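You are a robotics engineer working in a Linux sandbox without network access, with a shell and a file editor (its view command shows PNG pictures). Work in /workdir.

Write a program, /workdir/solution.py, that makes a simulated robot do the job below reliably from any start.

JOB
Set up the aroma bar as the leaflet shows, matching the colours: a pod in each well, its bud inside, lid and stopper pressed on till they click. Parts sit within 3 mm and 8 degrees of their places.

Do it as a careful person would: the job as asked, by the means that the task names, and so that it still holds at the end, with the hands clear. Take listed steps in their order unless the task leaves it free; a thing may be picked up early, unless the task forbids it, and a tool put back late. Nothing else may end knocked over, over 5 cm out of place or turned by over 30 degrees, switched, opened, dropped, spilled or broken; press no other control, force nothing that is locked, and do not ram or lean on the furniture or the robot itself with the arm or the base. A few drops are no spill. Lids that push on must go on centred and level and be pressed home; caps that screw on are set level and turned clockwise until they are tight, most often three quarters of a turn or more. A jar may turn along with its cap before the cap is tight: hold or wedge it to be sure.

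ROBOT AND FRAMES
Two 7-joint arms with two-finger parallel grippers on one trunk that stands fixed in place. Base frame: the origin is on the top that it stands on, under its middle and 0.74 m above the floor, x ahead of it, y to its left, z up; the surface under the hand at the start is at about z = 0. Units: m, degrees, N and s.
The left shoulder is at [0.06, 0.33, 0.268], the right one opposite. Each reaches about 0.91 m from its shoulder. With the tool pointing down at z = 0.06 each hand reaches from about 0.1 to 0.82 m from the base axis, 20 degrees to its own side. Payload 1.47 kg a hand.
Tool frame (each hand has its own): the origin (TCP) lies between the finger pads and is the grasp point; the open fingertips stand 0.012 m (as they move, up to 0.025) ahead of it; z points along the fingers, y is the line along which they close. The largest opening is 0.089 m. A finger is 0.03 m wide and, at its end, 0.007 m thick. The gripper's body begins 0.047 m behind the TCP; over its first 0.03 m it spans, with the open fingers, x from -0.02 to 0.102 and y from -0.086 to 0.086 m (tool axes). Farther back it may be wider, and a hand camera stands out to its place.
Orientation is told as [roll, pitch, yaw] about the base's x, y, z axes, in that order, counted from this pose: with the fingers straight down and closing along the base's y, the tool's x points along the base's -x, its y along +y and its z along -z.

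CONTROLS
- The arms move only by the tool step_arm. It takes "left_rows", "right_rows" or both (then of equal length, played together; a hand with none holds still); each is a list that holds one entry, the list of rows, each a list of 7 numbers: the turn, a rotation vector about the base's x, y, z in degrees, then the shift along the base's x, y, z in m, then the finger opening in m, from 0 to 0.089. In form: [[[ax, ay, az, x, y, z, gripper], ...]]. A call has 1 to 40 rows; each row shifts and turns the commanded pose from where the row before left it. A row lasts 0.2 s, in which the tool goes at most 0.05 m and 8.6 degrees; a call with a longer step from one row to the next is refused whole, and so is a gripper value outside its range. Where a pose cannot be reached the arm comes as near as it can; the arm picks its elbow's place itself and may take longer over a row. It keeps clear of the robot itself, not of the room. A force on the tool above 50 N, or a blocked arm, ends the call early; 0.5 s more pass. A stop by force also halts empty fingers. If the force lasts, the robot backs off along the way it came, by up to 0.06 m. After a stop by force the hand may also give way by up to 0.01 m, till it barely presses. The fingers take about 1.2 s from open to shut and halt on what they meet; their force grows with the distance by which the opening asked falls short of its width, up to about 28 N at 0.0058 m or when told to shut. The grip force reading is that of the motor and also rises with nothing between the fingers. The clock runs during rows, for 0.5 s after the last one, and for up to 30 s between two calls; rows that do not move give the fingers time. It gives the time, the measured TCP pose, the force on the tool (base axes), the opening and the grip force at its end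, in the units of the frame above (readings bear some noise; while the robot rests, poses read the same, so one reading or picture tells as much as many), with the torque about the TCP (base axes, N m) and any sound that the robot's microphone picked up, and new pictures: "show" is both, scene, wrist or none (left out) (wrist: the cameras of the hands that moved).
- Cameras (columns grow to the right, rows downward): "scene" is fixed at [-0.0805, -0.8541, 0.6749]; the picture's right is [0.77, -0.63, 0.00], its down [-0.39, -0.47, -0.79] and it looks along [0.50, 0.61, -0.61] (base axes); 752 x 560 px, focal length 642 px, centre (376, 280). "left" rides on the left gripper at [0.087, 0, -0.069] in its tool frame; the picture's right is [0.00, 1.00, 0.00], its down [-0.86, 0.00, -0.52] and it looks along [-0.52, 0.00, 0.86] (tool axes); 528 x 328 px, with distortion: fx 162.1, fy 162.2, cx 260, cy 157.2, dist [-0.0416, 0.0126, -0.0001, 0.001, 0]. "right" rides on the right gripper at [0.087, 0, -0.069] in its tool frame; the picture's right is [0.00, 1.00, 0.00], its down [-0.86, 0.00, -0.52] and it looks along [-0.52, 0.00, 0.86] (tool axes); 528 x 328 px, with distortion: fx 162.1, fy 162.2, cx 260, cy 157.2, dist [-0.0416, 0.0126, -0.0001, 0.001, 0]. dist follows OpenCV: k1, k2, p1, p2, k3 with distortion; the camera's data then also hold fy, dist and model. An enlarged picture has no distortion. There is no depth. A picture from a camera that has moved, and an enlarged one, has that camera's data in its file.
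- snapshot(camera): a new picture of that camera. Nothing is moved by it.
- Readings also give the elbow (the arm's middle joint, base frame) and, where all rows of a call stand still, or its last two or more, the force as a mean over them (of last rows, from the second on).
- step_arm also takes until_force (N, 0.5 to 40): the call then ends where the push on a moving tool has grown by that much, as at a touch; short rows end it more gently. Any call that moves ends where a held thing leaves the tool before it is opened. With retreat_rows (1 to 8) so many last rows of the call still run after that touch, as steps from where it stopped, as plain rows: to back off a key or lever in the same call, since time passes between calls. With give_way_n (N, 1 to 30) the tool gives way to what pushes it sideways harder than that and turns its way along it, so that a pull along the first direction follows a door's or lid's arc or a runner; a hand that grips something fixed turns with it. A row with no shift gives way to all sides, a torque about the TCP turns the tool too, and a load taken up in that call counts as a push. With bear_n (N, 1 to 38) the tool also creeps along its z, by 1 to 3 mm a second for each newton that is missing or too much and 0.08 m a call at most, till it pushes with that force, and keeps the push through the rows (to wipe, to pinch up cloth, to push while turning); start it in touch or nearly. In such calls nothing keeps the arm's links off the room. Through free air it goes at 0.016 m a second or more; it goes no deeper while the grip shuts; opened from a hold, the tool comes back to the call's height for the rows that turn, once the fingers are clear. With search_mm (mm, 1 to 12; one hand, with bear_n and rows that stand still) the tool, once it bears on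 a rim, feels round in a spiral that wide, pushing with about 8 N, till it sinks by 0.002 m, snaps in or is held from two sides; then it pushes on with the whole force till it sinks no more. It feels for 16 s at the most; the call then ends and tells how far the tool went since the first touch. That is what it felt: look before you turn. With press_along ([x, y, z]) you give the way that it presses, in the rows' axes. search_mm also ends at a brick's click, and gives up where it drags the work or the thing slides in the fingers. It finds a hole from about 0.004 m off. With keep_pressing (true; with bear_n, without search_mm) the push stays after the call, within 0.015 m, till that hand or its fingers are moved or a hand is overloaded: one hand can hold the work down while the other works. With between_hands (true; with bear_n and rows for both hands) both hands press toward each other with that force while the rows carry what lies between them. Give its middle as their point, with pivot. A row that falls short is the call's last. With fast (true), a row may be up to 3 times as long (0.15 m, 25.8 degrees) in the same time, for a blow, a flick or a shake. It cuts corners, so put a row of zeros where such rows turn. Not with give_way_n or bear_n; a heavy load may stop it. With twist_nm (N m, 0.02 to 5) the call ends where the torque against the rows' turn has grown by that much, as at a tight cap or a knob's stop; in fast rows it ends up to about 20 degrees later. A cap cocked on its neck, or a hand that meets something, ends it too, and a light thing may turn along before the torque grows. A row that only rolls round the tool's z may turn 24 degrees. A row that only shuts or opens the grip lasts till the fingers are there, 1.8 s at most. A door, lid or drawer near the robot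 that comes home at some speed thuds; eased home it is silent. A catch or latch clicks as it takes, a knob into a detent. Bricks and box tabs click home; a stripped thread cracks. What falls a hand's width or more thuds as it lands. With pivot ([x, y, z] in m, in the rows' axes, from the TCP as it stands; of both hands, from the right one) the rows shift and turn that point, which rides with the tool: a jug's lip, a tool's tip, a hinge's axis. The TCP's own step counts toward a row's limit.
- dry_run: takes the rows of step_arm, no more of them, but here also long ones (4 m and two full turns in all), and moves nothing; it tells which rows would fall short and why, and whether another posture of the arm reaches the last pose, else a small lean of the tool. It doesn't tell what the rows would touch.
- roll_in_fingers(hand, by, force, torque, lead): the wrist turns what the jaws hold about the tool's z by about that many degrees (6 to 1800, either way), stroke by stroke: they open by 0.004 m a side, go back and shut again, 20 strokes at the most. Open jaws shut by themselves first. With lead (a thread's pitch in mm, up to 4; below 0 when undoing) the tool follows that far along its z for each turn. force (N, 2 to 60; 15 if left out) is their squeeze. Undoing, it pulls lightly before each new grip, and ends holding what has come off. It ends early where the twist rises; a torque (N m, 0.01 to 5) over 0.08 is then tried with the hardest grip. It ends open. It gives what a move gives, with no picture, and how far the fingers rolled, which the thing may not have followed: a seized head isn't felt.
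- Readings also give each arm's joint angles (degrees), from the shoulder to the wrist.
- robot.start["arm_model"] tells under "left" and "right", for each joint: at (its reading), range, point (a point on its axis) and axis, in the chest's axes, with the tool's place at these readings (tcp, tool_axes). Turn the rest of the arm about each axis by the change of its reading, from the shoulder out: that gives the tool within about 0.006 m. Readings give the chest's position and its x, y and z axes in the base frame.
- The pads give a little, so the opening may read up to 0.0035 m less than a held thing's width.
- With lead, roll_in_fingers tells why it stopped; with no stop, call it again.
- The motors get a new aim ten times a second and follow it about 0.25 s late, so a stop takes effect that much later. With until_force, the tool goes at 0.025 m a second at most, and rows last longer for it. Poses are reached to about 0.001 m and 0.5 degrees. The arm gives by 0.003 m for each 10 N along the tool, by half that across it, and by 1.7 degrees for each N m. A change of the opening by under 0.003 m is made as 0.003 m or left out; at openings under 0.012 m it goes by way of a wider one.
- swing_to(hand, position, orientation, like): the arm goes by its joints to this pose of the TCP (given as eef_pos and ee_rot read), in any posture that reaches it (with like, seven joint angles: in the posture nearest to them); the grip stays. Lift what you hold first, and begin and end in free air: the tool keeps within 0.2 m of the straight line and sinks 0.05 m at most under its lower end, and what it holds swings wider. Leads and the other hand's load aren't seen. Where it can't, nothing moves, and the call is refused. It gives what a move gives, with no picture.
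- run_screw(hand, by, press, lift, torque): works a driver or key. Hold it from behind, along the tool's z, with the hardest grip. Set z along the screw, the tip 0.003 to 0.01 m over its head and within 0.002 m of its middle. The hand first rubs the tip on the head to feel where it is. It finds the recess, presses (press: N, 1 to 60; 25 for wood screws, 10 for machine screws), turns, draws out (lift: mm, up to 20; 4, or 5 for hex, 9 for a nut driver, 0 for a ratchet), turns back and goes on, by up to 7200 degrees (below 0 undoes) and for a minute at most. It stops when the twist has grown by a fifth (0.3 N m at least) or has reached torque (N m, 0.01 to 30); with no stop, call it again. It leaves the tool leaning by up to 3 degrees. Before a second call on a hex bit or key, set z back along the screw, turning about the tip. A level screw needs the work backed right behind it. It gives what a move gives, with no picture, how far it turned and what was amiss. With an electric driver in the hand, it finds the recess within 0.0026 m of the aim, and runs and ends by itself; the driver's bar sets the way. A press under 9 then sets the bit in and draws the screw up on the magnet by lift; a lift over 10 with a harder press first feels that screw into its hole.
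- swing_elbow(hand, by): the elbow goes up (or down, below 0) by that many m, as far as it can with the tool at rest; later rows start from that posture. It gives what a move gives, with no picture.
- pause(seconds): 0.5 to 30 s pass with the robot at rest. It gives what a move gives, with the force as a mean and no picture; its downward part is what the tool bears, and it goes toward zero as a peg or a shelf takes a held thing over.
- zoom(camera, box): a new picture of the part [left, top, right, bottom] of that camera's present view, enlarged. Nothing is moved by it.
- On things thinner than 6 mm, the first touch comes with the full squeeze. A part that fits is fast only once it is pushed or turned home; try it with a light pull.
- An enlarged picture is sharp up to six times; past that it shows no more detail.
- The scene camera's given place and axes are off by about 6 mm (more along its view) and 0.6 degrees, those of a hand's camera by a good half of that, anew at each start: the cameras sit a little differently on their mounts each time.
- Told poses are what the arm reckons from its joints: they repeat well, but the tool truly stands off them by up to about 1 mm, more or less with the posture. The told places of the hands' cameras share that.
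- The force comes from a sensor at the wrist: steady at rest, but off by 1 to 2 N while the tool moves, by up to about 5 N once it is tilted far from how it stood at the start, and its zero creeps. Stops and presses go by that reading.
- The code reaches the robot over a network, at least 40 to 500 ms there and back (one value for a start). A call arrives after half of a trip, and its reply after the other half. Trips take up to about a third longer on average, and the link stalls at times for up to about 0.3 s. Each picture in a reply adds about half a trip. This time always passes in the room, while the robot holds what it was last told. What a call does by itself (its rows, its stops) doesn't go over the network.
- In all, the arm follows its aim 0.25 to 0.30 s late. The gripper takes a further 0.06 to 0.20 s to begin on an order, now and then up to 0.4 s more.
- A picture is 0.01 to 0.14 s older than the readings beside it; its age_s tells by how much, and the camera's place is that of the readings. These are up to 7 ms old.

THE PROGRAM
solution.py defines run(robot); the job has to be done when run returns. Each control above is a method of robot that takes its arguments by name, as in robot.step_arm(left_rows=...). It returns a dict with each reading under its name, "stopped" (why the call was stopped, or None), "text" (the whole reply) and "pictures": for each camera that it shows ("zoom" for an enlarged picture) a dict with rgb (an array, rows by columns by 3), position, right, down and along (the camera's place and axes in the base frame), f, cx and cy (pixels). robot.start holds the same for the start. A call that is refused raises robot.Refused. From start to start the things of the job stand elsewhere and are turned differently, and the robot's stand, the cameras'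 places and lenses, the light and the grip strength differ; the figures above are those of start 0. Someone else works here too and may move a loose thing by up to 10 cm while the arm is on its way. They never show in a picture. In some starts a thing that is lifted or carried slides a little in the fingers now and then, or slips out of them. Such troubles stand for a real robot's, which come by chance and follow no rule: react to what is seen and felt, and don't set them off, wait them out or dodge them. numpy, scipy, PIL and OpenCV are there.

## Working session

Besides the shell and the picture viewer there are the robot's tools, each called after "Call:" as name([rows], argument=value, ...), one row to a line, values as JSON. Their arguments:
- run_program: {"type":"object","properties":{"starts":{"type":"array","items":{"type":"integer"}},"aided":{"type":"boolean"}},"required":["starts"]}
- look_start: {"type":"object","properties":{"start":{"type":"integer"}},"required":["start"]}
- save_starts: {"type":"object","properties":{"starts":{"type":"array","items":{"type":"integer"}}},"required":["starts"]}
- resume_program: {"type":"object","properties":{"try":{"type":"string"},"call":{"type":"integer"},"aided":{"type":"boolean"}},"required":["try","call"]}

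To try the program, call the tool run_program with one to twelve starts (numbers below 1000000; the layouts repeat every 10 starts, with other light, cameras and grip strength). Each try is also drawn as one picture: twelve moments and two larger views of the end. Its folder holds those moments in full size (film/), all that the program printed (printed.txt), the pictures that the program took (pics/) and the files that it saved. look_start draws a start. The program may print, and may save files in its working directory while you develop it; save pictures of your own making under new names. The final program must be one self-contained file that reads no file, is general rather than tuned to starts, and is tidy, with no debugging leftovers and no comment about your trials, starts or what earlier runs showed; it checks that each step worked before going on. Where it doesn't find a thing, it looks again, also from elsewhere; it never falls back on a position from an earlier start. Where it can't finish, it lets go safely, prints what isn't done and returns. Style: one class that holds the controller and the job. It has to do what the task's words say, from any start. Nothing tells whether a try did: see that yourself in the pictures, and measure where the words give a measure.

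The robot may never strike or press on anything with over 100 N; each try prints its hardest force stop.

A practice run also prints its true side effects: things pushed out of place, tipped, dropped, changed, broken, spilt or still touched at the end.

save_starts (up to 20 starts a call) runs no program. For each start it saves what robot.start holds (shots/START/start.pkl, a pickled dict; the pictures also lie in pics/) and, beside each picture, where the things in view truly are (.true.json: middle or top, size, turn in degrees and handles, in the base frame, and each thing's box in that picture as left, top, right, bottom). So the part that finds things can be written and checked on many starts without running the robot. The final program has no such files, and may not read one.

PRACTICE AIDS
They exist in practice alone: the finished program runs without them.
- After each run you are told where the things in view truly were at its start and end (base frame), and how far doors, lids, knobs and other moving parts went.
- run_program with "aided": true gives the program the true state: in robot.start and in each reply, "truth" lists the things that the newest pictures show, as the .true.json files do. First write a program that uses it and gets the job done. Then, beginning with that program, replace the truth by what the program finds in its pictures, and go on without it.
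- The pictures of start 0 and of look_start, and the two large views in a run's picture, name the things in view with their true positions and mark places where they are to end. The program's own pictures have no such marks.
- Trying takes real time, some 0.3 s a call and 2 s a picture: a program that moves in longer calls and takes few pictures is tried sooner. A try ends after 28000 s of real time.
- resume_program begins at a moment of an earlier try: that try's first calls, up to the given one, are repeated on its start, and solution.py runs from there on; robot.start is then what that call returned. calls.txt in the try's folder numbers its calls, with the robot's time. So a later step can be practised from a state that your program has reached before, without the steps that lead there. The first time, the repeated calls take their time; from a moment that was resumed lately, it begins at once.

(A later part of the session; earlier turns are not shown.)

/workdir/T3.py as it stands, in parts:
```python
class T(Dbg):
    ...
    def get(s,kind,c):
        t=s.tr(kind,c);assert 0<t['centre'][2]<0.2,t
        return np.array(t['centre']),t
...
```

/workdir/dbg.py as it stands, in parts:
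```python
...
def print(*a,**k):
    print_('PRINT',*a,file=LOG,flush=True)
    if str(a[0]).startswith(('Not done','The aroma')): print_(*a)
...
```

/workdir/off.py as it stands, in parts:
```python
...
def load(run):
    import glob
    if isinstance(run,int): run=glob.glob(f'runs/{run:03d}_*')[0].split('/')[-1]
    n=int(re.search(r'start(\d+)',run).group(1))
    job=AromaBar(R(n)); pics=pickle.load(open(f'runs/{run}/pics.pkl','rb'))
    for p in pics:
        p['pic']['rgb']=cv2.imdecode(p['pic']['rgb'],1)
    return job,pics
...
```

```bash
cd /workdir && sed -n 880,1250p core.py
```

```text
        return sorted((pose for pose in found if pose.score > 0.3), key=lambda pose: -pose.score)

    def is_print(self, spot):
        """Whether a patch of colour there is a picture on the leaflet, or a well or label of the plinth."""
        x, y, z = self.in_flat("leaflet", spot)
        if abs(x) < LEAFLET_HALF and z * np.tan(np.radians(LEAFLET_LEAN)) - 0.006 < y < 0.3:
            return True
        x, y, z = self.in_flat("plinth", spot)
        return abs(x) < SLABS["plinth"][0] and abs(y) < SLABS["plinth"][1] and z < PLINTH_TOP + 0.004

    def survey(self, sought=None):
        """Looks the whole table over from above with both hands and maps what is on it."""
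        views = []
        for hand in sorted(HANDS, key=lambda hand: hand != self.hand):
            self.use(hand)
            self.rise()
            self.set_opening(0.014)
            for lookout in LOOKOUTS:
                self.travel(*self.outward_pose(*lookout))
                views.append(self.look())
            self.balance_colours(views[-len(LOOKOUTS):][:3])
        self.map_flats(views)
        self.use(min(HANDS, key=lambda hand: np.linalg.norm(self.flats["plinth"][:2] - self.arms[hand].point[0, :2])))
        self.calibrate()
        loose = [part for part in self.parts if not part.placed]
        claimed = self.gather_leads(views, loose)
        for part in loose:
            if part is not sought:
                part.pose = claimed.get(part.name, part.pose)
        self.map_rest(views)

    def map_flats(self, views):
        """Finds the plinth and the leaflet in distant views."""
        middles = [blob.centre[:2] for blob in self.blobs(views, "orange", 0.03, 0.15, PLINTH_TOP)[:12]]
        spots = np.vstack([self.grid(middle, 0.04, 0.02) for middle in middles] or [self.grid(*TABLE, 0.025)])
        for name, spots, yaws in (("plinth", spots, np.arange(0, 360, 8)),
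                                  ("leaflet", self.grid(*TABLE, 0.025), np.arange(-200, 21, 8))):
            pose, score = self.find_flat(name, views, spots, yaws)
            if score > 0.15:
                self.flats[name] = pose
            elif name not in self.flats:
                raise RuntimeError(f"the {name} was not found")

    def gather_leads(self, views, parts):
        """Lists for each of these parts where it may be, best first.

        Gives, by name, each part's best place among those that no other part of its colour fits better.
        """
        claims, claimed = [], {part.name: part.pose for part in self.parts if part.pose and not part.placed}
        for part in parts:
            claimed.pop(part.name, None)
            part.leads = self.sightings(part, views)
            for pose in part.leads:
                pose.score -= 0.1 * sum(self.apart(pose.centre, spot) < 0.02 for spot in part.missed_at)
                pose.score += 0.15 * bool(part.pose and self.apart(pose.centre, part.pose.centre) < 0.12)
                claims.append((part, pose))
        for part, pose in sorted(claims, key=lambda claim: -claim[1].score - 10 * claim[0].shape.radius):
            rivals = [other for other in self.parts if other.colour == part.colour and other.name in claimed]
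            if any(self.apart(pose.centre, claimed[other.name].centre) < 0.85 * (other.shape.radius + part.shape.radius)
                   for other in rivals):
                pose.score -= 0.4
            else:
                claimed.setdefault(part.name, pose)
        for part in parts:
            part.leads.sort(key=lambda pose: -pose.score)
        return claimed

    def map_rest(self, views):
        """Finds the block, the dish and whatever else the fingers have to keep clear of."""
        buds = [part.pose.centre for part in self.parts if part.kind == "bud" and part.pose and not part.placed]
        near = self.flats.get("dish", np.median(buds or [TABLE[0]], 0))
        for name, spots, step in (("block", self.grid(*TABLE, 0.025), 20), ("dish", self.grid(near, 0.1, 0.008), 6)):
            pose, score = self.find_flat(name, views, spots, np.arange(0, 180, step))
            if score > 0.1:
                self.flats[name] = pose
        self.clutter = []
        for colour in WELLS:
            for blob in self.blobs(views, colour, 0.04, 0.13, 0.03):
                foot = np.append(blob.centre[:2], 0.003)
                if blob.votes > 1.3 and self.distance(foot, self.solids()) > 0.02 and not self.is_print(foot):
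                    self.clutter.append(foot[:2])
        if self.table is None:
            known = [part.pose.centre[:2] for part in self.parts if part.pose]
            known += [pose[:2] for pose in self.flats.values()] + [arm.point[0, :2] for arm in self.arms.values()]
            self.table = cv2.convexHull(np.array(known, np.float32))

    def viewpoints(self, hand, point, angles, height, yaws=YAWS, part=None):
        """The cheapest poses, all turned alike, that show a point at these angles off the tool's axis."""
        lens, choices = self.lenses[hand], []
        radius = part.shape.radius + 0.004 if part else 0.02
        start = 1.5 * (radius + max(POD_RIM - point[2], 0) * (point[2] > PLINTH_TOP + 0.01))
        for pitch in (0, 15, -15, 30, -30):
            frames = self.tool_frame(yaws, pitch)
            low = self.lifted(np.tile(point, (len(yaws), 1)), frames, self.hand_balls(FULL_OPENING), height)
            stages, hidden = [], 0.0
            for index, angle in enumerate(angles):
                sight = frames @ self.turn([0, 1, 0], -np.clip(angle + pitch, 18 * index, 38 + 18 * index)) @ UP
                rise = low[:, 2] + (frames @ lens.place)[:, 2] - point[2]
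                cameras = point + sight * (rise / sight[:, 2])[:, None]
                stages.append((cameras - frames @ lens.place, frames, FULL_OPENING, None))
                line = point - sight[:, None] * np.linspace(start, 0.2, 18)[:, None]
                gap = self.distance(line, self.solids(part) + self.robot_solids()).min(1)
                hidden = hidden + 5 * np.clip(1 - gap / radius, 0, 2)
            choices.append(self.best_choice(hand, stages, extra=hidden + abs(pitch) / 10))
            if choices[-1] and choices[-1].cost < 3:
                break
        return self.cheapest(choices)

    def calibrate(self):
        """Finds how the working hand's camera sits on its mount, from views of the plinth from all sides."""
        for _ in range(3):
            if self.hand in self.calibrated:
                return
            self.set_opening(FULL_OPENING)
            shoulder = self.arms[self.hand].point[0]
            labels = [self.on_flat("plinth", [x, LABEL_Y, PLINTH_TOP]) for x in WELLS.values()]
            outward = self.heading_of(labels[1] - shoulder) + 180
            views = []
            for turned, height in ((-120, 0.1), (-40, 0.17), (40, 0.09), (120, 0.15)):
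                yaws = outward + turned + np.array([0.0, -15, 15, -30, 30])
                choices = (self.viewpoints(self.hand, labels[index], [angle], height, yaws)
                           for index, angle in product((1, 0, 2), (18, 0, 35)))
                choice = next(filter(None, choices), None)
                if choice:
                    self.travel(*choice.poses[0])
                    views.append(self.look(labels[1], 0.12))
            if len(views) < 2:
                break
            old = self.flats["plinth"]
            pose, _ = self.find_flat("plinth", views[-1:], self.grid(old, 0.12, 0.01), old[2] + np.arange(-40, 41, 5))
            pose, shares = self.fit_plinth(views, pose, calibrate=True)
            if shares.min() > 0.3:
                self.flats["plinth"] = pose
                break
            self.mount_error[self.hand] = np.zeros(6)
        self.calibrated.add(self.hand)

    def inspect(self, part, angles, height, radius, preferred=None):
        """Views, at these angles off the vertical, of the surroundings of where a part is thought to be."""
        for _ in range(3):
            choices = [self.viewpoints(hand, part.pose.centre, angles, height, part=part) for hand in HANDS]
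            choice = min(filter(None, choices), key=lambda choice: choice.cost + 3 * (choice.hand != preferred), default=None)
            if not choice:
                break
            with suppress(*self.troubles):
                self.use(choice.hand)
                self.calibrate()
                self.rise()
                if self.opening[self.hand] < FULL_OPENING:
                    self.set_opening(FULL_OPENING)
                views = []
                for pose in choice.poses:
                    self.travel(*pose)
                    views.append(self.look(part.pose.centre, radius))
                return views
        return []

    def is_near_seat(self, part):
        return self.apart(part.pose.centre, self.seat_of(part).centre) < 0.025

    def is_seated(self, part, views):
        """Whether close views show a pod, lid or stopper in its place, centred and level."""
        seat = self.seat_of(part)
        pose = self.match(part, views, seat.centre + 0.001 * UP, UP, (0.003, 0.003, 0.003, 4, 4, 0))
        off = pose.centre - seat.centre
        return pose.score > 0.5 and np.hypot(*off[:2]) < 0.003 and abs(off[2]) < 0.0038 and self.tilt_of(pose.axis) < 6

    def bud_top(self, part, views):
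        """The top of a bud inside its pod, or None if the pod is empty.

        The bud differs from the pod's floor in hue; its height is where its grain matches in both views.
        """
        flat = self.grid(np.zeros(2), 0.021, 0.0005).reshape(85, 85, 2)
        points = np.dstack([flat, np.zeros(flat.shape[:2])]) + self.seat_of(part).centre
        inside = np.linalg.norm(flat, axis=2) < 0.0205
        pod_hue, bud_hue = HUES[part.colour][0], HUES[part.layer][0]
        hue = ((self.sample(views[0], "hue", points) - pod_hue + 180) % 360 - 180) * np.sign(bud_hue - pod_hue)
        hue = cv2.medianBlur(np.nan_to_num(hue).astype(np.float32), 5)
        floor, bud = np.percentile(hue[inside], (25, 88))
        patch = cv2.morphologyEx((inside & (hue > (floor + bud) / 2)).astype(np.uint8), cv2.MORPH_OPEN, np.ones((7, 7))) > 0
        if bud - floor < 4.5 or patch.sum() < 400:
            return None
        sight, rises = self.camera(views[0])[0] - points, np.arange(0, 0.032, 0.001)
        levels = points + np.multiply.outer(rises, sight / sight[..., 2:])
        first = np.nan_to_num(self.sample(views[0], "grain", points)) * patch
        second = np.nan_to_num(self.sample(views[1], "grain", levels)) * patch
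        both, one, other = (gaussian_filter(a * b, (0, 8, 8)) for a, b in
                            ((first, second), (first[None], first), (second, second)))
        likeness = (both / np.sqrt(one * other + 1e-12))[:, patch]
        sure = likeness.max(0) >= np.percentile(likeness.max(0), 30)
        part.dbg = (round(float(bud - floor), 1), int(patch.sum()), np.round(np.percentile(rises[likeness.argmax(0)][sure], (10, 50, 75, 90)) * 1000 + 43), round(float(np.median(likeness.max(0))), 2))
        return points[patch].mean(0) + np.percentile(rises[likeness.argmax(0)][sure], 75) * UP

    def close_look(self, part):
        """The exact pose of a part, and whether that is its place; None if it is not about where it is thought to be."""
        near_seat = self.is_near_seat(part)
        in_pod = near_seat and part.kind == "bud"
        move = None if near_seat else self.plan_to_seat(part)
        if near_seat:
            part.pose = self.seat_of(part)
        views = self.inspect(part, (0, 18) if in_pod else (8, 42), 0.06, part.shape.radius + 0.03, move and move.hand)
        if not views:
            return None
        if in_pod and (top := self.bud_top(part, views)) is not None:
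            return Record(centre=top - 0.014 * UP, axis=UP, seated=top[2] < BUD_ROOM)
        if near_seat and not in_pod and self.is_seated(part, views):
            return Record(centre=part.pose.centre, axis=UP, seated=True)
        if near_seat and (self.track_plinth() or in_pod):
            return None
        pose = self.find_part(part, views)
        return pose and Record(centre=pose.centre, axis=pose.axis, seated=False)

    def places_to_look(self, part):
        """Where a part was last seen, what looks like it round there, its own place, and what looks like it anywhere."""
        if part.pose:
            yield part.pose
            self.gather_leads(self.inspect(part, (0, 24), 0.2, 0.22), [part])
            yield from part.leads[:2]
        if part.handled:
            yield self.seat_of(part)
        self.survey(part)
        yield from part.leads[:4]

    def locate(self, part):
        """Finds a part's exact pose and tells whether it sits in its place."""
        last = part.pose
        for guess in self.places_to_look(part):
            try:
                part.pose = guess
                pose = self.close_look(part)
            finally:
                part.pose = last
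            if pose:
                part.pose = pose
                self.clutter = [spot for spot in self.clutter if self.apart(spot, pose.centre) > 0.03]
                return pose.seated
            part.missed_at.append(guess.centre)
        raise RuntimeError("it was not found")

    # ---------------------------------------------------------------- planning grips

    def grip_spot(self, part, axis, limits, bias):
        """Where in the tool frame a part's middle is best held, or None.

        axis is the part's axis in the tool frame. Each limit is the upward direction in that frame
        and how far below the part's middle the fingertips' corners may then reach. bias moves the
        part toward one edge of the pads.
        """
        spots = self.grid(np.zeros(2), 0.025, 0.0005)
        spots = np.c_[spots[:, 0], np.zeros(len(spots)), spots[:, 1]]
        for up, reach in limits:
            spots = spots[FINGER_HALF_WIDTH * abs(up[0]) + part.shape.radius * abs(up[1]) + spots @ up <= reach + 1e-6]
        if not len(spots):
            return None
        wall = spots[:, None] + np.linspace(*part.shape.wall, 25)[:, None] * axis
        inside = np.minimum(FINGER_HALF_WIDTH - np.abs(wall[..., 0]), np.minimum(-wall[..., 2], 0.034 + wall[..., 2]))
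        hold = np.sqrt(np.clip(inside / 0.008, 0, 1)).mean(1)
        best = np.argmax(hold - (100 if bias else 3) * np.abs(spots[:, 0] - bias))
        return spots[best] + self.tip_length(2 * part.shape.radius) * UP if hold[best] > 0.15 else None

    def put_choice(self, hand, grip, goal, start=None, yaws=YAWS, extra=0.0):
        """The best turn about the vertical for setting a part's middle at a goal.

        A grip is a part, its middle and axis in the tool frame, and the tool frame for setting it down.
        """
        part, stages = grip.part, []
        for grip in [grip] + self.righting_grip(part, grip.frame @ grip.axis):
            frames = self.turn(UP, yaws) @ grip.frame
            tcps = goal - frames @ grip.centre
            opening = 2 * part.shape.radius + 0.01
            balls = np.vstack([self.hand_balls(opening), self.part_balls(part, grip)])
            stages += [(self.lifted(tcps, frames, balls, 0.045), frames, opening, part),
                       (tcps + 0.004 * UP, frames, opening, part)]
        return self.best_choice(hand, stages, start, extra)

    def approaches(self, axis, tilt):
        """Ways to take a part and turn its axis to this tilt: (cost, tool frames to take it, to set it down)."""
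        change, heading = tilt - self.tilt_of(axis), self.heading_of(axis)
        sizes = (0, 10, 20, 30) if abs(change) < 20 else np.array([0.39, 0.33, 0.45]) * change
        for rank, size in enumerate(sizes):
            for pitch in {size, -size}:
                if abs(change) < 20 and abs(axis[2]) > 0.95:
                    set_down = self.tool_frame(YAWS, pitch)
                    yield 1.2 * rank, self.turn(self.frame_of(axis)[:, 1], -change) @ set_down, set_down
                    continue
                for way in (1, -1):
                    yaws = heading + 90 - 90 * way + (YAWS if abs(axis[2]) > 0.998 else np.zeros(1))
                    if abs(pitch - way * change) < 72:
                        yield 1.2 * rank, self.tool_frame(yaws, pitch - way * change), self.tool_frame(yaws, pitch)

    def plan_move(self, part, tilt, reach, goals):
        """The cheapest grip with which a hand can take a part and set it, with its axis at this tilt, on a goal.

        goals gives each hand's possible places for the part's middle. Slanted or lopsided grips
        count for more with a bud, as it falls level only out of an upright, centred one.
        """
        pose, shape, best = part.pose, part.shape, None
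        for (cost, frames, set_down), bias, play in product(self.approaches(pose.axis, tilt),
                                                            (0, 0.008, -0.008), (0.016, 0.008)):
            cost = (cost + 2.0 * bool(bias)) * (4 if part.kind == "bud" else 1) + 2.0 * (play < 0.01)
            if best and cost + 1.0 > best.cost:
                continue
            axis = frames[0].T @ pose.axis
            limits = [(frame[2], self.rest_height(part, pose.axis) - 0.0025) for frame in frames]
            spot = self.grip_spot(part, axis, limits + [(set_down[0][2], reach)], bias)
            if spot is None:
                continue
            opening = 2 * shape.radius + play + 0.003 * (part.kind == "bud")
            tcps = pose.centre - frames @ spot
            balls = np.vstack([self.hand_balls(opening), self.part_balls(part, Record(centre=spot, axis=axis))])
            lifts = self.lifted(tcps, frames, balls, 0.04) - tcps
            lifts -= 0.06 * self.unit(frames[:, :, 2] * [1, 1, 0]) * self.meets_robot(part, lifts)[:, None]
            stages = [(tcps + share * lifts, frames, opening, part) for share in (1, 0.4, 0)]
            for hand in goals:
                take = self.best_choice(hand, stages, extra=np.where(self.meets_robot(part, lifts), np.inf, cost))
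                if not take:
                    continue
                take.opening = opening
                take.grip = Record(part=part, centre=spot, axis=axis, frame=set_down[take.index])
                for goal in goals[hand]:
                    put = self.put_choice(hand, take.grip, goal, take.joints)
                    if put:
                        take.goal, take.cost = goal, take.cost + put.cost
                        best = self.cheapest([best, take])
                        break
        return best

    def meets_robot(self, part, lifts):
        """For each of these shifts of a part, whether it would bring the part against the robot's trunk."""
        path = part.pose.centre + np.multiply.outer(np.linspace(0.2, 1, 5), lifts)
        return self.distance(path, self.robot_solids()[:3]).min(0) < np.hypot(part.shape.radius, part.shape.half) + 0.003

    def righting_grip(self, part, axis):
        """The grip (in a list) that will stand a part up from its side; none if it is not to lie so."""
        if part.shape.tilt or abs(axis[2]) > 0.7:
            return []
        frame = self.tool_frame(self.heading_of(axis), 55)
        centre = self.tip_length(2 * part.shape.radius) * UP - 0.006 * frame[2]
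        return [Record(part=part, centre=centre, axis=frame.T @ axis, frame=frame)]

    def release_point(self, part):
        """Where a part's middle is when it is let go; the fingers do not fit into a pod."""
        centre = self.seat_of(part).centre
        if part.kind == "bud":
            centre[2] = POD_RIM + part.shape.reach + 0.0015
        return centre

    def plan_to_seat(self, part):
        if abs(self.tilt_of(part.pose.axis) - part.shape.tilt) >= 20:
            return None
        return self.plan_move(part, part.shape.tilt, part.shape.reach, {hand: [self.release_point(part)] for hand in HANDS})

    def free_spots(self, part, hands):
        """A few roomy places on the table, near the part, that these hands reach with ease."""
        spots = self.grid(*TABLE, 0.02)
        spots = spots[[cv2.pointPolygonTest(self.table, spot, False) > 0 for spot in spots.tolist()]]
        spots = np.c_[spots, np.zeros(len(spots))]
        room = self.distance(spots + 0.005 * UP, self.solids(part) + self.robot_solids())
        cost = np.linalg.norm(spots - part.pose.centre, axis=1) - 6 * np.minimum(room, 0.11)
        for hand in hands:
            reach = np.linalg.norm((spots - self.arms[hand].point[0])[:, :2], axis=1)
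            cost += 8 * np.maximum(np.abs(reach - 0.46) - 0.16, 0)
        chosen = []
        for index in np.argsort(cost):
            if room[index] > part.shape.radius + 0.02 and all(np.linalg.norm(spots[index] - s) > 0.05 for s in chosen):
                chosen.append(spots[index])
        return chosen[:5]

    def plan_to_table(self, part):
        """A move to a free place: one that turns the part toward its right way up if possible, else a plain one."""
        now, wanted = self.tilt_of(part.pose.axis), part.shape.tilt
```

```bash
cd /workdir && sed -n 1250,1520p core.py; cat dbg.py; cat ed.py; cat off.py
```

```text
        now, wanted = self.tilt_of(part.pose.axis), part.shape.tilt
        if abs(now - wanted) > 115:
            wanted = 105 if part.kind == "stopper" else 90
        for tilt in dict.fromkeys((wanted, 90 * round(now / 90))):
            height = self.rest_height(part, self.turn([0, 1, 0], tilt) @ UP)
            hand_over = abs(now - part.shape.tilt) < 20
            goals = {hand: [spot + height * UP for spot in self.free_spots(part, HANDS if hand_over else [hand])]
                     for hand in HANDS}
            move = self.plan_move(part, tilt, height - 0.002, goals)
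            if move:
                return move
        raise RuntimeError("no hand can get hold of it")

    def plan_out_of_pod(self, part):
        """A move that takes a bud, which stands on end in its pod, by its tip and lays it on the table."""
        opening, tip = 0.04, self.tip_length(2 * part.shape.radius)
        for pitch in (0, 10, -10, 20, -20):
            frames = self.tool_frame(YAWS, pitch)
            corner = np.sign(pitch) * -FINGER_HALF_WIDTH
            tcps = part.pose.centre - frames @ [0.5 * corner, 0, tip]
            tcps[:, 2] = POD_RIM + 0.0005 - frames[0, 2] @ [corner, 0, tip]
            stages = [(tcps + lift * UP, frames, opening, part) for lift in (0.05, 0.01)]
            move = self.cheapest(self.best_choice(hand, stages) for hand in HANDS)
            if move:
                tcp, frame = tcps[move.index], frames[move.index]
                move.poses.append((tcp, frame))
                move.opening = opening
                move.grip = Record(part=part, centre=frame.T @ (part.pose.centre - tcp), axis=frame[2],
                                   frame=self.tool_frame(0, pitch - np.copysign(35, pitch - 1)))
                return move
        raise RuntimeError("it stands on end in its pod, out of reach")

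    # ---------------------------------------------------------------- handling parts

    def last_look(self, part, pose):
        """Makes sure, just before touching a part, that nobody has moved it."""
        views = [self.look(pose.centre, part.shape.radius + 0.025)]
        seen = self.match(part, views, pose.centre, pose.axis, (0.003, 0.003, 0, 0, 0, 0))
        if seen.score < 0.4 or np.linalg.norm(seen.centre - pose.centre) > 0.005:
            raise RuntimeError("it is no longer where it was seen")

    def take(self, part, move):
        """Picks a part up as planned."""
        self.use(move.hand)
        self.calibrate()
        (hover, frame), (above, _), (target, _) = move.poses
        loose = not self.is_near_seat(part)
        self.travel(hover, frame)
        if loose:
            self.last_look(part, part.pose)
        self.set_opening(move.opening)
        try:
            if not self.shift(above, until_force=6):
                self.shift(target, 0.002 if part.kind == "bud" else 0.004, until_force=4)
            if np.linalg.norm(self.reading("eef_pos") - target) > 0.003:
                raise RuntimeError("the fingers met something")
            if loose:
                self.last_look(part, part.pose)
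            if not (self.close_gently() if part.kind == "bud" else self.close_firmly(part)):
                raise RuntimeError("the fingers did not close on it properly")
        except RuntimeError:
            self.shunned[self.hand].append(move.joints)
            self.set_opening(move.opening)
            self.shift(hover, 0.015)
            raise
        tcp, frame = self.tool_pose(self.hand)
        self.held, self.clicked, part.missed_at, part.handled = move.grip, False, [], True
        self.held.centre = frame.T @ (part.pose.centre - tcp) * [1, 0, 1]
        self.shift(hover, 0.015)

    def close_firmly(self, part):
        self.set_opening(2 * part.shape.radius - 0.012)
        return self.holds(part) and self.reading("width") < 2 * part.shape.radius + 0.005

    def close_gently(self):
        """Closes on a bud until it is just held, since a firm grip would crush it.

        The gripper makes no change under 3 mm, so each small step starts from a wider opening.
        """
        for opening in np.arange(BUD_GRIP, 0.007, -0.001):
            self.set_opening(opening)
            forces = []
            for seconds in (1.5, 0.5, 0.5, 0.5):
                self.state.update(self.robot.pause(seconds=seconds))
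                forces.append(self.reading("grip_force"))
            if np.mean(forces) > BUD_FORCE:
                return True
            self.set_opening(opening + 0.005)
        return False

    def lower(self, target):
        """Lowers the held part to a target or a little beyond, until it meets what is under it."""
        above = target + 0.013 * UP
        if not self.shift(above, until_force=5):
            self.shift(above + (above - self.reading("eef_pos")) * [1, 1, 0])
            stride = 0.001 if self.held.part.kind == "bud" else 0.002
            self.shift(self.aim[self.hand] - 0.02 * UP, stride, until_force=3.5)

    def push(self, force, rest):
        """Pushes down in small steps, giving way sideways, until a click or until the force is reached."""
        start = self.reading("eef_pos")
        for _ in range(16):
            load = self.reading("wrist_force") - rest
            if self.clicked or load[2] > force - 1 or self.reading("eef_pos")[2] < start[2] - 0.014:
                break
            step = np.append(np.clip(load[:2] * 0.00012, -0.001, 0.001), -min(0.003, (force - load[2]) * 0.0004))
            if self.shift(self.aim[self.hand] + step):
                break
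        self.shift(self.reading("eef_pos"))

    def let_go(self):
        """Opens the fingers a little and lifts them clear."""
        part, (tcp, frame) = self.held.part, self.tool_pose(self.hand)
        part.pose = Record(centre=tcp + frame @ self.held.centre, axis=frame @ self.held.axis)
        self.held = None
        self.set_opening(2 * part.shape.radius + 0.012)
        self.rise(0.04)

    def set_on_table(self, spots):
        """Sets the held part down on the first of these spots that the hand can reach."""
        height = self.rest_height(self.held.part, self.held.frame @ self.held.axis)
        puts = (self.put_choice(self.hand, self.held, np.append(spot[:2], height)) for spot in spots)
        put = next(filter(None, puts), None)
        if not put:
            raise RuntimeError("no free place can be reached")
        self.travel(*put.poses[0])
        self.lower(put.poses[1][0] - 0.004 * UP)
        self.let_go()

    def carry_to_seat(self, part):
        """Carries the held part over its place, aiming by a fresh look at the plinth; gives the TCP's target."""
        for _ in range(4):
            put = self.put_choice(self.hand, self.held, self.release_point(part))
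            if not put:
                raise RuntimeError("its place cannot be reached with this grip")
            hover, frame = put.poses[0]
            self.travel(hover, frame)
            if not self.track_plinth():
                target = self.release_point(part) - self.tool_pose(self.hand)[1] @ self.held.centre
                self.shift(np.append(target[:2], hover[2]))
                return target
        raise RuntimeError("the plinth cannot be made out from over its place")

    def set_in_place(self, part):
        """Sets the held part into its place, feeling round for that if it does not go in."""
        for offset in np.vstack([np.zeros((2, 3)), self.rings([(0.0015, 0), (0.003, 0)], 4)]):
            target = self.carry_to_seat(part)
            rest = self.reading("wrist_force")
            if part.kind == "bud":
                self.shift(target, 0.002, until_force=3.5)
                if self.track_plinth():
                    continue
            else:
                self.lower(target + offset)
                self.push(7, rest)
            if self.clicked or -0.005 < self.reading("eef_pos")[2] - target[2] < part.shape.proud:
                return self.let_go()
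        raise RuntimeError("it does not go in")

    def empty_hand(self):
        """After a mishap, sets down whatever is still held: on a free place, else where the hand is."""
        with suppress(*self.troubles):
            if self.held:
                self.set_on_table(self.free_spots(self.held.part, [self.hand]))
        with suppress(*self.troubles):
            if self.held:
                self.shift(self.aim[self.hand] * [1, 1, 0], until_force=4)
                self.let_go()

    def press_home(self, part):
        """Presses on a lid or stopper with the fingertips until it clicks."""
        opening = 0.02 if part.kind == "lid" else 0.0
        top = self.seat_of(part).centre + part.shape.half * UP
        choices = []
        for pitch in (0, 10, -10, 20, -20, 30, -30):
            frames = self.tool_frame(YAWS, pitch)
            tcps = top - frames @ [-np.sign(pitch) * FINGER_HALF_WIDTH, 0, self.tip_length(opening)]
            stages = [(self.lifted(tcps, frames, self.hand_balls(opening), 0.02), frames, opening, part),
                      (tcps + 0.004 * UP, frames, opening, part)]
            choices.append(self.best_choice(self.hand, stages, extra=abs(pitch) / 8))
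        choice = self.cheapest(choices)
        if not choice:
            raise RuntimeError("it cannot be reached for pressing")
        self.set_opening(opening)
        self.travel(*choice.poses[0])
        self.last_look(part, self.seat_of(part))
        rest = self.reading("wrist_force")
        self.shift(choice.poses[1][0] - 0.008 * UP, 0.003, until_force=4)
        self.push(42, rest)
        self.rise(0.02)

    def bring(self, part):
        """Takes a part to its place, or first to a free spot to turn it or to get a better hold."""
        if part.kind == "bud" and self.is_near_seat(part):
            self.take(part, self.plan_out_of_pod(part))
            self.set_on_table(self.free_spots(part, [self.hand]))
        elif move := self.plan_to_seat(part):
            self.take(part, move)
            self.set_in_place(part)
        else:
            move = self.plan_to_table(part)
            self.take(part, move)
            self.set_on_table([move.goal])

    # ---------------------------------------------------------------- the job

    def install(self, part):
        """Looks at a part and does what it needs, until it is seen in its place and has clicked if it should."""
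        self.clicked, presses, mishaps = False, 0, 0
        for _ in range(16):
            try:
                if not (self.clicked and part.kind in CLICKING or self.locate(part)):
                    self.bring(part)
                elif self.clicked or part.kind not in CLICKING:
                    part.placed = True
                    return
                elif presses < 3:
                    self.press_home(part)
                    presses += 1
                else:
                    print(f"The {part.name} does not click.")
                    return
            except self.troubles as trouble:
                print(f"The {part.name}: {trouble}.")
                self.empty_hand()
                mishaps += 1
                if mishaps == 8:
                    return
                if mishaps % 3 == 0 and part.pose:
                    self.survey(part)

    def prepare(self):
        """Lifts both hands above everything and moves the right one out of the way."""
        for self.hand in HANDS:
            self.shift(np.append(self.aim[self.hand][:2], HIGH), 0.04)
        tcp, frame = self.outward_pose(70, 0.42)
        self.swing(tcp, frame, self.postures(self.hand, tcp[None], frame[None])[0][0])
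        self.hand = "left"

    def run(self):
        try:
            self.prepare()
            self.survey()
            for index, part in enumerate(self.parts):
                if all(earlier.placed for earlier in self.parts[:index] if earlier.colour == part.colour):
                    self.install(part)
        except self.troubles as trouble:
            print(f"Giving up: {trouble}.")
        with suppress(*self.troubles):
            self.park()
        missing = [part.name for part in self.parts if not part.placed]
        print(f"Not done: {', '.join(missing)}." if missing else "The aroma bar is set up.")


def run(robot):
    AromaBar(robot).run()


import time, pickle
TRUE={'pod':'aroma pod','bud':'sample bud','lid':'pod lid','stopper':'pod stopper','plinth':'aroma plinth','dish':'sample dish','block':'stopper block','leaflet':'leaflet'}
LOG=open('log.txt','w')
def log(*a): print_(*a,file=LOG,flush=True)
print_=print
def print(*a,**k):
    print_('PRINT',*a,file=LOG,flush=True)
    if str(a[0]).startswith(('Not done','The aroma')): print_(*a)
def mm(v): return np.round(np.asarray(v)*1000,1).tolist()
class Spy:
    def __init__(s,r): s._r=r;s.start=r.start;s.Refused=r.Refused;s.truth=r.start.get('truth') or [];s.n=0;s.t=0;s.pics=[]
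    def __getattr__(s,name):
        def f(**k):
            try: r=getattr(s._r,name)(**k)
            except s._r.Refused as x:
                log('REFUSED',name,k,x);raise
            s.n+=1;s.t=r.get('clock',s.t)
            if r.get('truth'): s.truth=r['truth']
            if r.get('heard'): log(f'  [{s.n}] heard',r['heard'],[r[h+'_wrist_force'] for h in HANDS])
            if r['stopped'] and 'as was asked' not in r['stopped']: log(f'  [{s.n}] STOP',r['stopped'][:100],[(r[h+'_eef_pos'],r[h+'_width'],r[h+'_grip_force']) for h in HANDS])
            if 'out of reach' in r['text']: log(f'  [{s.n}] SHORT',[l for l in r['text'].split('\n') if 'out of reach' in l])
            if name=='zoom':
                p=dict(r['pictures']['zoom']);p['rgb']=cv2.imencode('.png',p['rgb'])[1]
                s.pics.append(dict(n=s.n,hand=k['camera'],pic=p,truth=r.get('truth'),tag=list(s.tags),mount=s.job.mount_error[k['camera']].copy(),flats=dict(s.job.flats),tool=s.job.tool_pose(k['camera']),held=s.job.held and (s.job.held.centre,s.job.held.axis)))
            return r
        return f
def tag(fn):
    def g(s,*a,**k):
        s.robot.tags.append(fn.__name__+(':'+a[0].name if a and hasattr(a[0],'name') else ''))
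        try: return fn(s,*a,**k)
        finally: s.robot.tags.pop()
    return g
class Dbg(AromaBar):
    def tr(s,kind,c):
        t=[x for x in s.robot.truth if x['name']==TRUE[kind]]
        return min(t,key=lambda x:np.linalg.norm(np.array(x['centre'])[:2]-c[:2])) if t else None
    def cmp(s,part,p):
        if not p: return 'None'
        t=s.tr(part.kind,p.centre)
        return f"{mm(p.centre)} tilt {s.tilt_of(p.axis):.0f} hd {s.heading_of(p.axis):.0f} sc {getattr(p,'score',0):.2f}"+(f" | err {mm(p.centre-t['centre'])} true tilt {t['tilt']} yaw {t['yaw']}" if t else '')
    def L(s,*a): log(f'[{s.robot.n} {s.robot.t:.0f}s]',*a)
    @tag
    def survey(s,*a,**k):
        t=time.process_time();super().survey(*a,**k);s.L('survey cpu %.1f'%(time.process_time()-t),{k:np.round(v,3).tolist() for k,v in s.flats.items()},np.round(s.clutter,2).tolist())
        for p in s.parts:
            if not p.placed: log('    sv',p.name,s.cmp(p,p.pose))
    @tag
    def calibrate(s):
        if s.hand in s.calibrated: return
        super().calibrate();m=s.mount_error[s.hand];s.L('calib',s.hand,mm(m[:3]),np.degrees(m[3:]).round(2))
    def fit_plinth(s,*a,**k):
        p,sh=super().fit_plinth(*a,**k);t=s.tr('plinth',p);s.L('  plinth',mm(p[:2]),round(p[2],2),sh.round(2),t and (t['centre'],t['yaw']));return p,sh
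    @tag
    def track_plinth(s,*a,**k): return super().track_plinth(*a,**k)
    @tag
    def locate(s,p,*a,**k):
        r=super().locate(p,*a,**k);s.L('locate',p.name,s.cmp(p,p.pose));return r
    def find_part(s,p,v,*a,**k):
        r=super().find_part(p,v,*a,**k)
        if len(v)<5 and (not r or r.score<0.6 or len(v)<2): s.L('  find',p.name,len(v),s.cmp(p,r))
        return r
    @tag
    def take(s,p,m):
        s.L('  take',m.hand,'cost %.1f'%m.cost,'tilt %.0f -> %.0f'%(s.tilt_of(-m.poses[0][1][:,2]),s.tilt_of(-m.grip.frame[:,2])),'spot',mm(m.grip.centre),'goal',mm(getattr(m,'goal',0)),m.joints.round().tolist())
        super().take(p,m);s.L('  held',mm(s.held.centre),s.inhand(),'cmd',s.opening[s.hand],s.reading('width'),s.reading('grip_force'))
    def inhand(s):
        tcp,fr=s.tool_pose(s.hand);t=s.tr(s.held.part.kind,tcp)
        return t and ('true',mm(fr.T@(t['centre']-tcp)),t['tilt'])
    @tag
    def has_slid(s):
        c=s.held.centre;r=super().has_slid();q=getattr(s.held,'seen',s.held)
        s.L('  grip','SLID' if r else '',s.held.part.name,'was',mm(c),'seen',mm(q.centre),q.axis.round(2),round(getattr(q,'score',0),2),s.inhand(),s.reading('width'),s.reading('grip_force'))
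        return r
    @tag
    def last_look(s,*a): return super().last_look(*a)
    def match(s,*a,**k):
        s.lastmatch=super().match(*a,**k);return s.lastmatch
    def lower(s,t,*a,**k):
        super().lower(t,*a,**k);s.L('  lower',mm(s.reading('eef_pos')-t))
    def push(s,*a,**k):
        z=s.reading('eef_pos');r=super().push(*a,**k);s.L('  push',a[0],mm(s.reading('eef_pos')-z),'z',s.reading('eef_pos')[2],s.clicked);return r
    def is_seated(s,p,*a,**k):
        r=super().is_seated(p,*a,**k);q=s.lastmatch;c=s.seat_of(p).centre
        s.L('  seated',p.name,bool(r),mm(q.centre-c),s.cmp(p,q))
        return r
    def bud_top(s,p,v):
        p.dbg=None;r=super().bud_top(p,v);c=s.seat_of(p).centre;t=s.tr('bud',c)
        s.L('  budtop',p.name,r is not None and mm(r-c*[1,1,0]),p.dbg,t and (mm(t['centre']-c),t['tilt'],t['foot_top_z']));return r
    def empty_hand(s):
        s.nbad=getattr(s,'nbad',0)+1
        if s.nbad>s.maxbad or s.robot.n>1500: raise SystemError('too many troubles')
        super().empty_hand()
    maxbad=5
    @tag
    def install(s,p):
        t=time.process_time();r=super().install(p);s.L('INSTALLED' if p.placed else 'FAILED',p.name,'cpu %.1f'%(time.process_time()-t));return r
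def run(robot):
    for h in HANDS:
        if h not in robot.start.setdefault('pictures',{}): robot.start['pictures'][h]=robot.snapshot(camera=h)['pictures'][h]
    spy=Spy(robot);spy.tags=[];job=spy.job=JOB(spy)
    try: job.run()
    except Exception as x:
        import traceback;log(traceback.format_exc());print_('ABORT',repr(x)[:100])
    finally:
        pickle.dump(spy.pics,open('pics.pkl','wb'))
JOB=Dbg
import re
def get(): return open('core.py').read()
def put(s): open('core.py','w').write(s)
def span(s,name):
    m=re.search(r'(    @staticmethod\n)?    def %s\('%name,s); assert m,name
    e=re.search(r'\n\n(    def |    @|    # -----|\ndef )',s[m.end():])
    return m.start(),m.end()+e.start()+1
def method(name,text):
    s=get();a,b=span(s,name)
    put(s[:a]+text.strip('\n')+'\n'+s[b:] if text.strip() else s[:a]+s[b+1:])
def after(name,text):
    s=get();a,b=span(s,name);put(s[:b]+'\n'+text.strip('\n')+'\n'+s[b:])
def rep(a,b,n=1):
    s=get();assert s.count(a)==n,(s.count(a),a);put(s.replace(a,b))
import pickle, sys, re, numpy as np, cv2, importlib, time
import core
from core import *
TRUE={'pod':'aroma pod','bud':'sample bud','lid':'pod lid','stopper':'pod stopper','plinth':'aroma plinth','dish':'sample dish','block':'stopper block','leaflet':'leaflet'}
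def mm(v): return np.round(np.asarray(v)*1000,1).tolist()
class R:
    class Refused(Exception): pass
    def __init__(s,n): s.start=pickle.load(open(f'shots/{n%10 if n>59 else n}/start.pkl','rb'))
def load(run):
    import glob
    if isinstance(run,int): run=glob.glob(f'runs/{run:03d}_*')[0].split('/')[-1]
    n=int(re.search(r'start(\d+)',run).group(1))
    job=AromaBar(R(n)); pics=pickle.load(open(f'runs/{run}/pics.pkl','rb'))
    for p in pics:
        p['pic']['rgb']=cv2.imdecode(p['pic']['rgb'],1)
    return job,pics
def view(job,p): return job.view_of(p['hand'],p['pic'])
def truths(pics):
    d={}
    for p in pics:
        for t in p['truth'] or []: d[(t['name'],tuple(t['centre']))]=t
    return list(d.values())
def near(tr,kind,c):
    t=[x for x in tr if x['name']==TRUE[kind]]
    return min(t,key=lambda x:np.linalg.norm(np.array(x['centre'])[:2]-c[:2])) if t else None
def sheet(ims,out,cols=3,scale=1):
    ims=[cv2.resize(i,None,fx=scale,fy=scale,interpolation=cv2.INTER_AREA if scale<1 else cv2.INTER_CUBIC) for i in ims]
    h=max(i.shape[0] for i in ims);w=max(i.shape[1] for i in ims);rows=-(-len(ims)//cols)
    S=np.zeros((rows*h,cols*w,3),np.uint8)
    for k,i in enumerate(ims): S[k//cols*h:k//cols*h+i.shape[0],k%cols*w:k%cols*w+i.shape[1]]=i
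    cv2.imwrite(out,S[...,::-1])
def draw(job,v,im,part,pose,col=(255,255,0)):
    for _,px in job.paint(v,part,pose.centre,job.frame_of(pose.axis)).outlines:
        cv2.polylines(im,[np.rint(px*8).astype(np.int32)],True,col,1,cv2.LINE_AA,3)
def label(im,t):
    cv2.putText(im,t,(3,16),0,0.55,(0,0,0),3);cv2.putText(im,t,(3,16),0,0.55,(255,255,0),1);return im
if __name__=='__main__':
    job,pics=load(int(sys.argv[1]) if sys.argv[1].isdigit() else sys.argv[1])
    if len(sys.argv)==2:
        for k,p in enumerate(pics): print(p['n'],p['hand'],p['tag'],end='; ')
    else:
        a,b=int(sys.argv[2]),int(sys.argv[3])
        sel=[p for p in pics if a<=p['n']<=b and (len(sys.argv)<7 or sys.argv[6] in str(p['tag']))]
        sheet([label(p['pic']['rgb'].copy(),f"{p['n']} {p['tag'][-1:]}") for p in sel],'v/o.png',int(sys.argv[4]),float(sys.argv[5]))
def prep(job,pics):
    for h in HANDS:
        sv=[view(job,p) for p in pics if p['hand']==h and p['tag'][-1:]==['survey']][:3]
        if sv: job.balance_colours(sv)
def at(job,pics,*ns):
    sel=[p for p in pics if p['n'] in ns]
    for p in sel: job.mount_error[p['hand']]=p['mount'];job.flats=dict(p['flats']);job.hand=p['hand']
    return sel,[view(job,p) for p in sel]
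def part_of(job,name): return [p for p in job.parts if p.name==name][0]
def gray(l,k=300): return np.repeat(np.clip(l*k,0,255).astype(np.uint8)[...,None],3,2)
```

```bash
cd /workdir && ls shots/3 shots/3/pics && python3 - <<'E'
import json,glob
seen={}
for f in glob.glob('shots/3/pics/*.true.json'):
    d=json.load(open(f))
    for t in (d if isinstance(d,list) else d.get('things',d)):
        seen[(t['name'],tuple(t['centre']))]=t
for k,t in seen.items(): print({a:b for a,b in t.items() if a not in('box','handles')})
E
cat t_sv.py; ls runs | tail -30 | tr '\n' ' '
```

```text
shots/3:
pics
start.pkl

shots/3/pics:
000_left.json
000_left.png
000_left.true.json
000_right.json
000_right.png
000_right.true.json
000_scene.json
000_scene.png
000_scene.true.json
{'name': 'aroma plinth', 'centre': [0.248, -0.205, 0.014], 'size': [0.3, 0.116, 0.028], 'yaw': 75.0, 'tilt': 0, 'foot_top_z': [0.0, 0.028]}
{'name': 'aroma pod', 'centre': [0.189, -0.001, 0.024], 'size': [0.056, 0.056, 0.048], 'yaw': 105.0, 'tilt': 0, 'foot_top_z': [0.0, 0.048]}
{'name': 'sample bud', 'centre': [0.378, -0.021, 0.014], 'size': [0.036, 0.023, 0.02], 'yaw': 31.0, 'tilt': 0, 'foot_top_z': [0.004, 0.024]}
{'name': 'aroma pod', 'centre': [0.09, 0.105, 0.024], 'size': [0.056, 0.056, 0.048], 'yaw': 149.0, 'tilt': 0, 'foot_top_z': [0.0, 0.048]}
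{'name': 'sample bud', 'centre': [0.304, 0.065, 0.014], 'size': [0.036, 0.023, 0.02], 'yaw': 43.0, 'tilt': 0, 'foot_top_z': [0.004, 0.024]}
{'name': 'aroma pod', 'centre': [0.336, 0.215, 0.024], 'size': [0.056, 0.056, 0.048], 'yaw': -77.0, 'tilt': 0, 'foot_top_z': [0.0, 0.048]}
{'name': 'sample bud', 'centre': [0.341, 0.022, 0.014], 'size': [0.036, 0.023, 0.02], 'yaw': 55.0, 'tilt': 0, 'foot_top_z': [0.004, 0.024]}
{'name': 'pod lid', 'centre': [0.566, -0.501, 0.007], 'size': [0.058, 0.058, 0.014], 'yaw': -120.0, 'tilt': 0, 'foot_top_z': [0.0, 0.014]}
{'name': 'pod stopper', 'centre': [0.757, -0.366, 0.011], 'size': [0.02, 0.02, 0.021], 'yaw': 103.0, 'tilt': 0, 'foot_top_z': [0.0, 0.021]}
{'name': 'pod lid', 'centre': [0.766, -0.186, 0.007], 'size': [0.058, 0.058, 0.014], 'yaw': -140.0, 'tilt': 0, 'foot_top_z': [0.0, 0.014]}
{'name': 'pod stopper', 'centre': [0.431, -0.077, 0.011], 'size': [0.02, 0.02, 0.021], 'yaw': 165.0, 'tilt': 0, 'foot_top_z': [0.0, 0.021]}
{'name': 'pod lid', 'centre': [0.416, -0.366, 0.007], 'size': [0.058, 0.058, 0.014], 'yaw': -153.0, 'tilt': 0, 'foot_top_z': [0.0, 0.014]}
{'name': 'pod stopper', 'centre': [0.564, -0.401, 0.011], 'size': [0.02, 0.02, 0.021], 'yaw': 29.0, 'tilt': 0, 'foot_top_z': [0.0, 0.021]}
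{'name': 'leaflet', 'centre': [0.593, 0.042, 0.133], 'size': [0.42, 0.193, 0.265], 'yaw': -45.0, 'tilt': 0, 'foot_top_z': [0.0, 0.265]}
{'name': 'sample dish', 'centre': [0.34, 0.021, 0.006], 'size': [0.2, 0.08, 0.011], 'yaw': -49.0, 'tilt': 0, 'foot_top_z': [0.0, 0.011]}
{'name': 'stopper block', 'centre': [0.545, -0.184, 0.008], 'size': [0.14, 0.05, 0.016], 'yaw': -45.0, 'tilt': 0, 'foot_top_z': [0.0, 0.016]}
from off import *
import glob
from multiprocessing import Pool
runs=sorted(r.split('/')[-1] for r in glob.glob('runs/015_*'))+['014_start9']
if len(sys.argv)>1: runs=[r.split('/')[-1] for a in sys.argv[1:] for r in sorted(glob.glob(f'runs/{a}*'))]
def one(run):
    cv2.setNumThreads(1)
    job,pics=load(run);pics=[p for p in pics if p['tag']==['survey']];tr=truths(pics)
    views=[view(job,p) for p in pics];t=time.process_time()
    k=len(views)//2;job.balance_colours(views[:2]);job.balance_colours(views[k:k+2]);job.map_flats(views);job.map_parts(views,job.parts);job.map_rest(views);out=[f'== {run} cpu {time.process_time()-t:.0f}']
    for k,p in job.flats.items():
        t=near(tr,k,p)
        if t: out.append(f"{k} {np.round(1000*(p[:2]-t['centre'][:2])).tolist() if k!='leaflet' else round(1000*np.linalg.norm(p[:2]-t['centre'][:2]))} {(p[2]-t['yaw']+90)%180-90:.0f};")
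    out.append('\n   ')
    for part in job.parts:
        p=part.pose
        if not p: out.append(part.name+' NONE;');continue
        t=near(tr,part.kind,p.centre)
        e=np.linalg.norm(p.centre-t['centre'])*1000 if t else -1
        out.append(f"{part.kind[0]}{part.colour[0]} {e:.0f}{'!!' if e>8 else ''}/{p.score:.2f}"+('' if abs(job.tilt_of(p.axis)-part.shape.tilt)<5 else f'/T{job.tilt_of(p.axis):.0f}'))
    tins=[t for t in tr if 'tin' in t['name']]
    out.append('\n    clutter '+str([(np.round(c,2).tolist(),'tin' if any(np.linalg.norm(c[:2]-t['centre'][:2])<0.035 for t in tins) else '?') for c in job.clutter])+f' ntins {len(tins)}')
    return ' '.join(out)
if __name__=='__main__':
    with Pool(2) as P:
        for o in P.imap(one,runs): print(o)
024_start0 025_start0 025_start10 025_start20 026_start0 026_start10 026_start20 027_start50 027_start51 027_start52 027_start53 027_start54 027_start55 027_start56 027_start57 027_start58 027_start59 028_start55 029_start55 030_start55 031_start55 032_start55 033_start0 033_start10 034_start10 034_start30 034_start40 034_start60 034_start70 034_start80 
```

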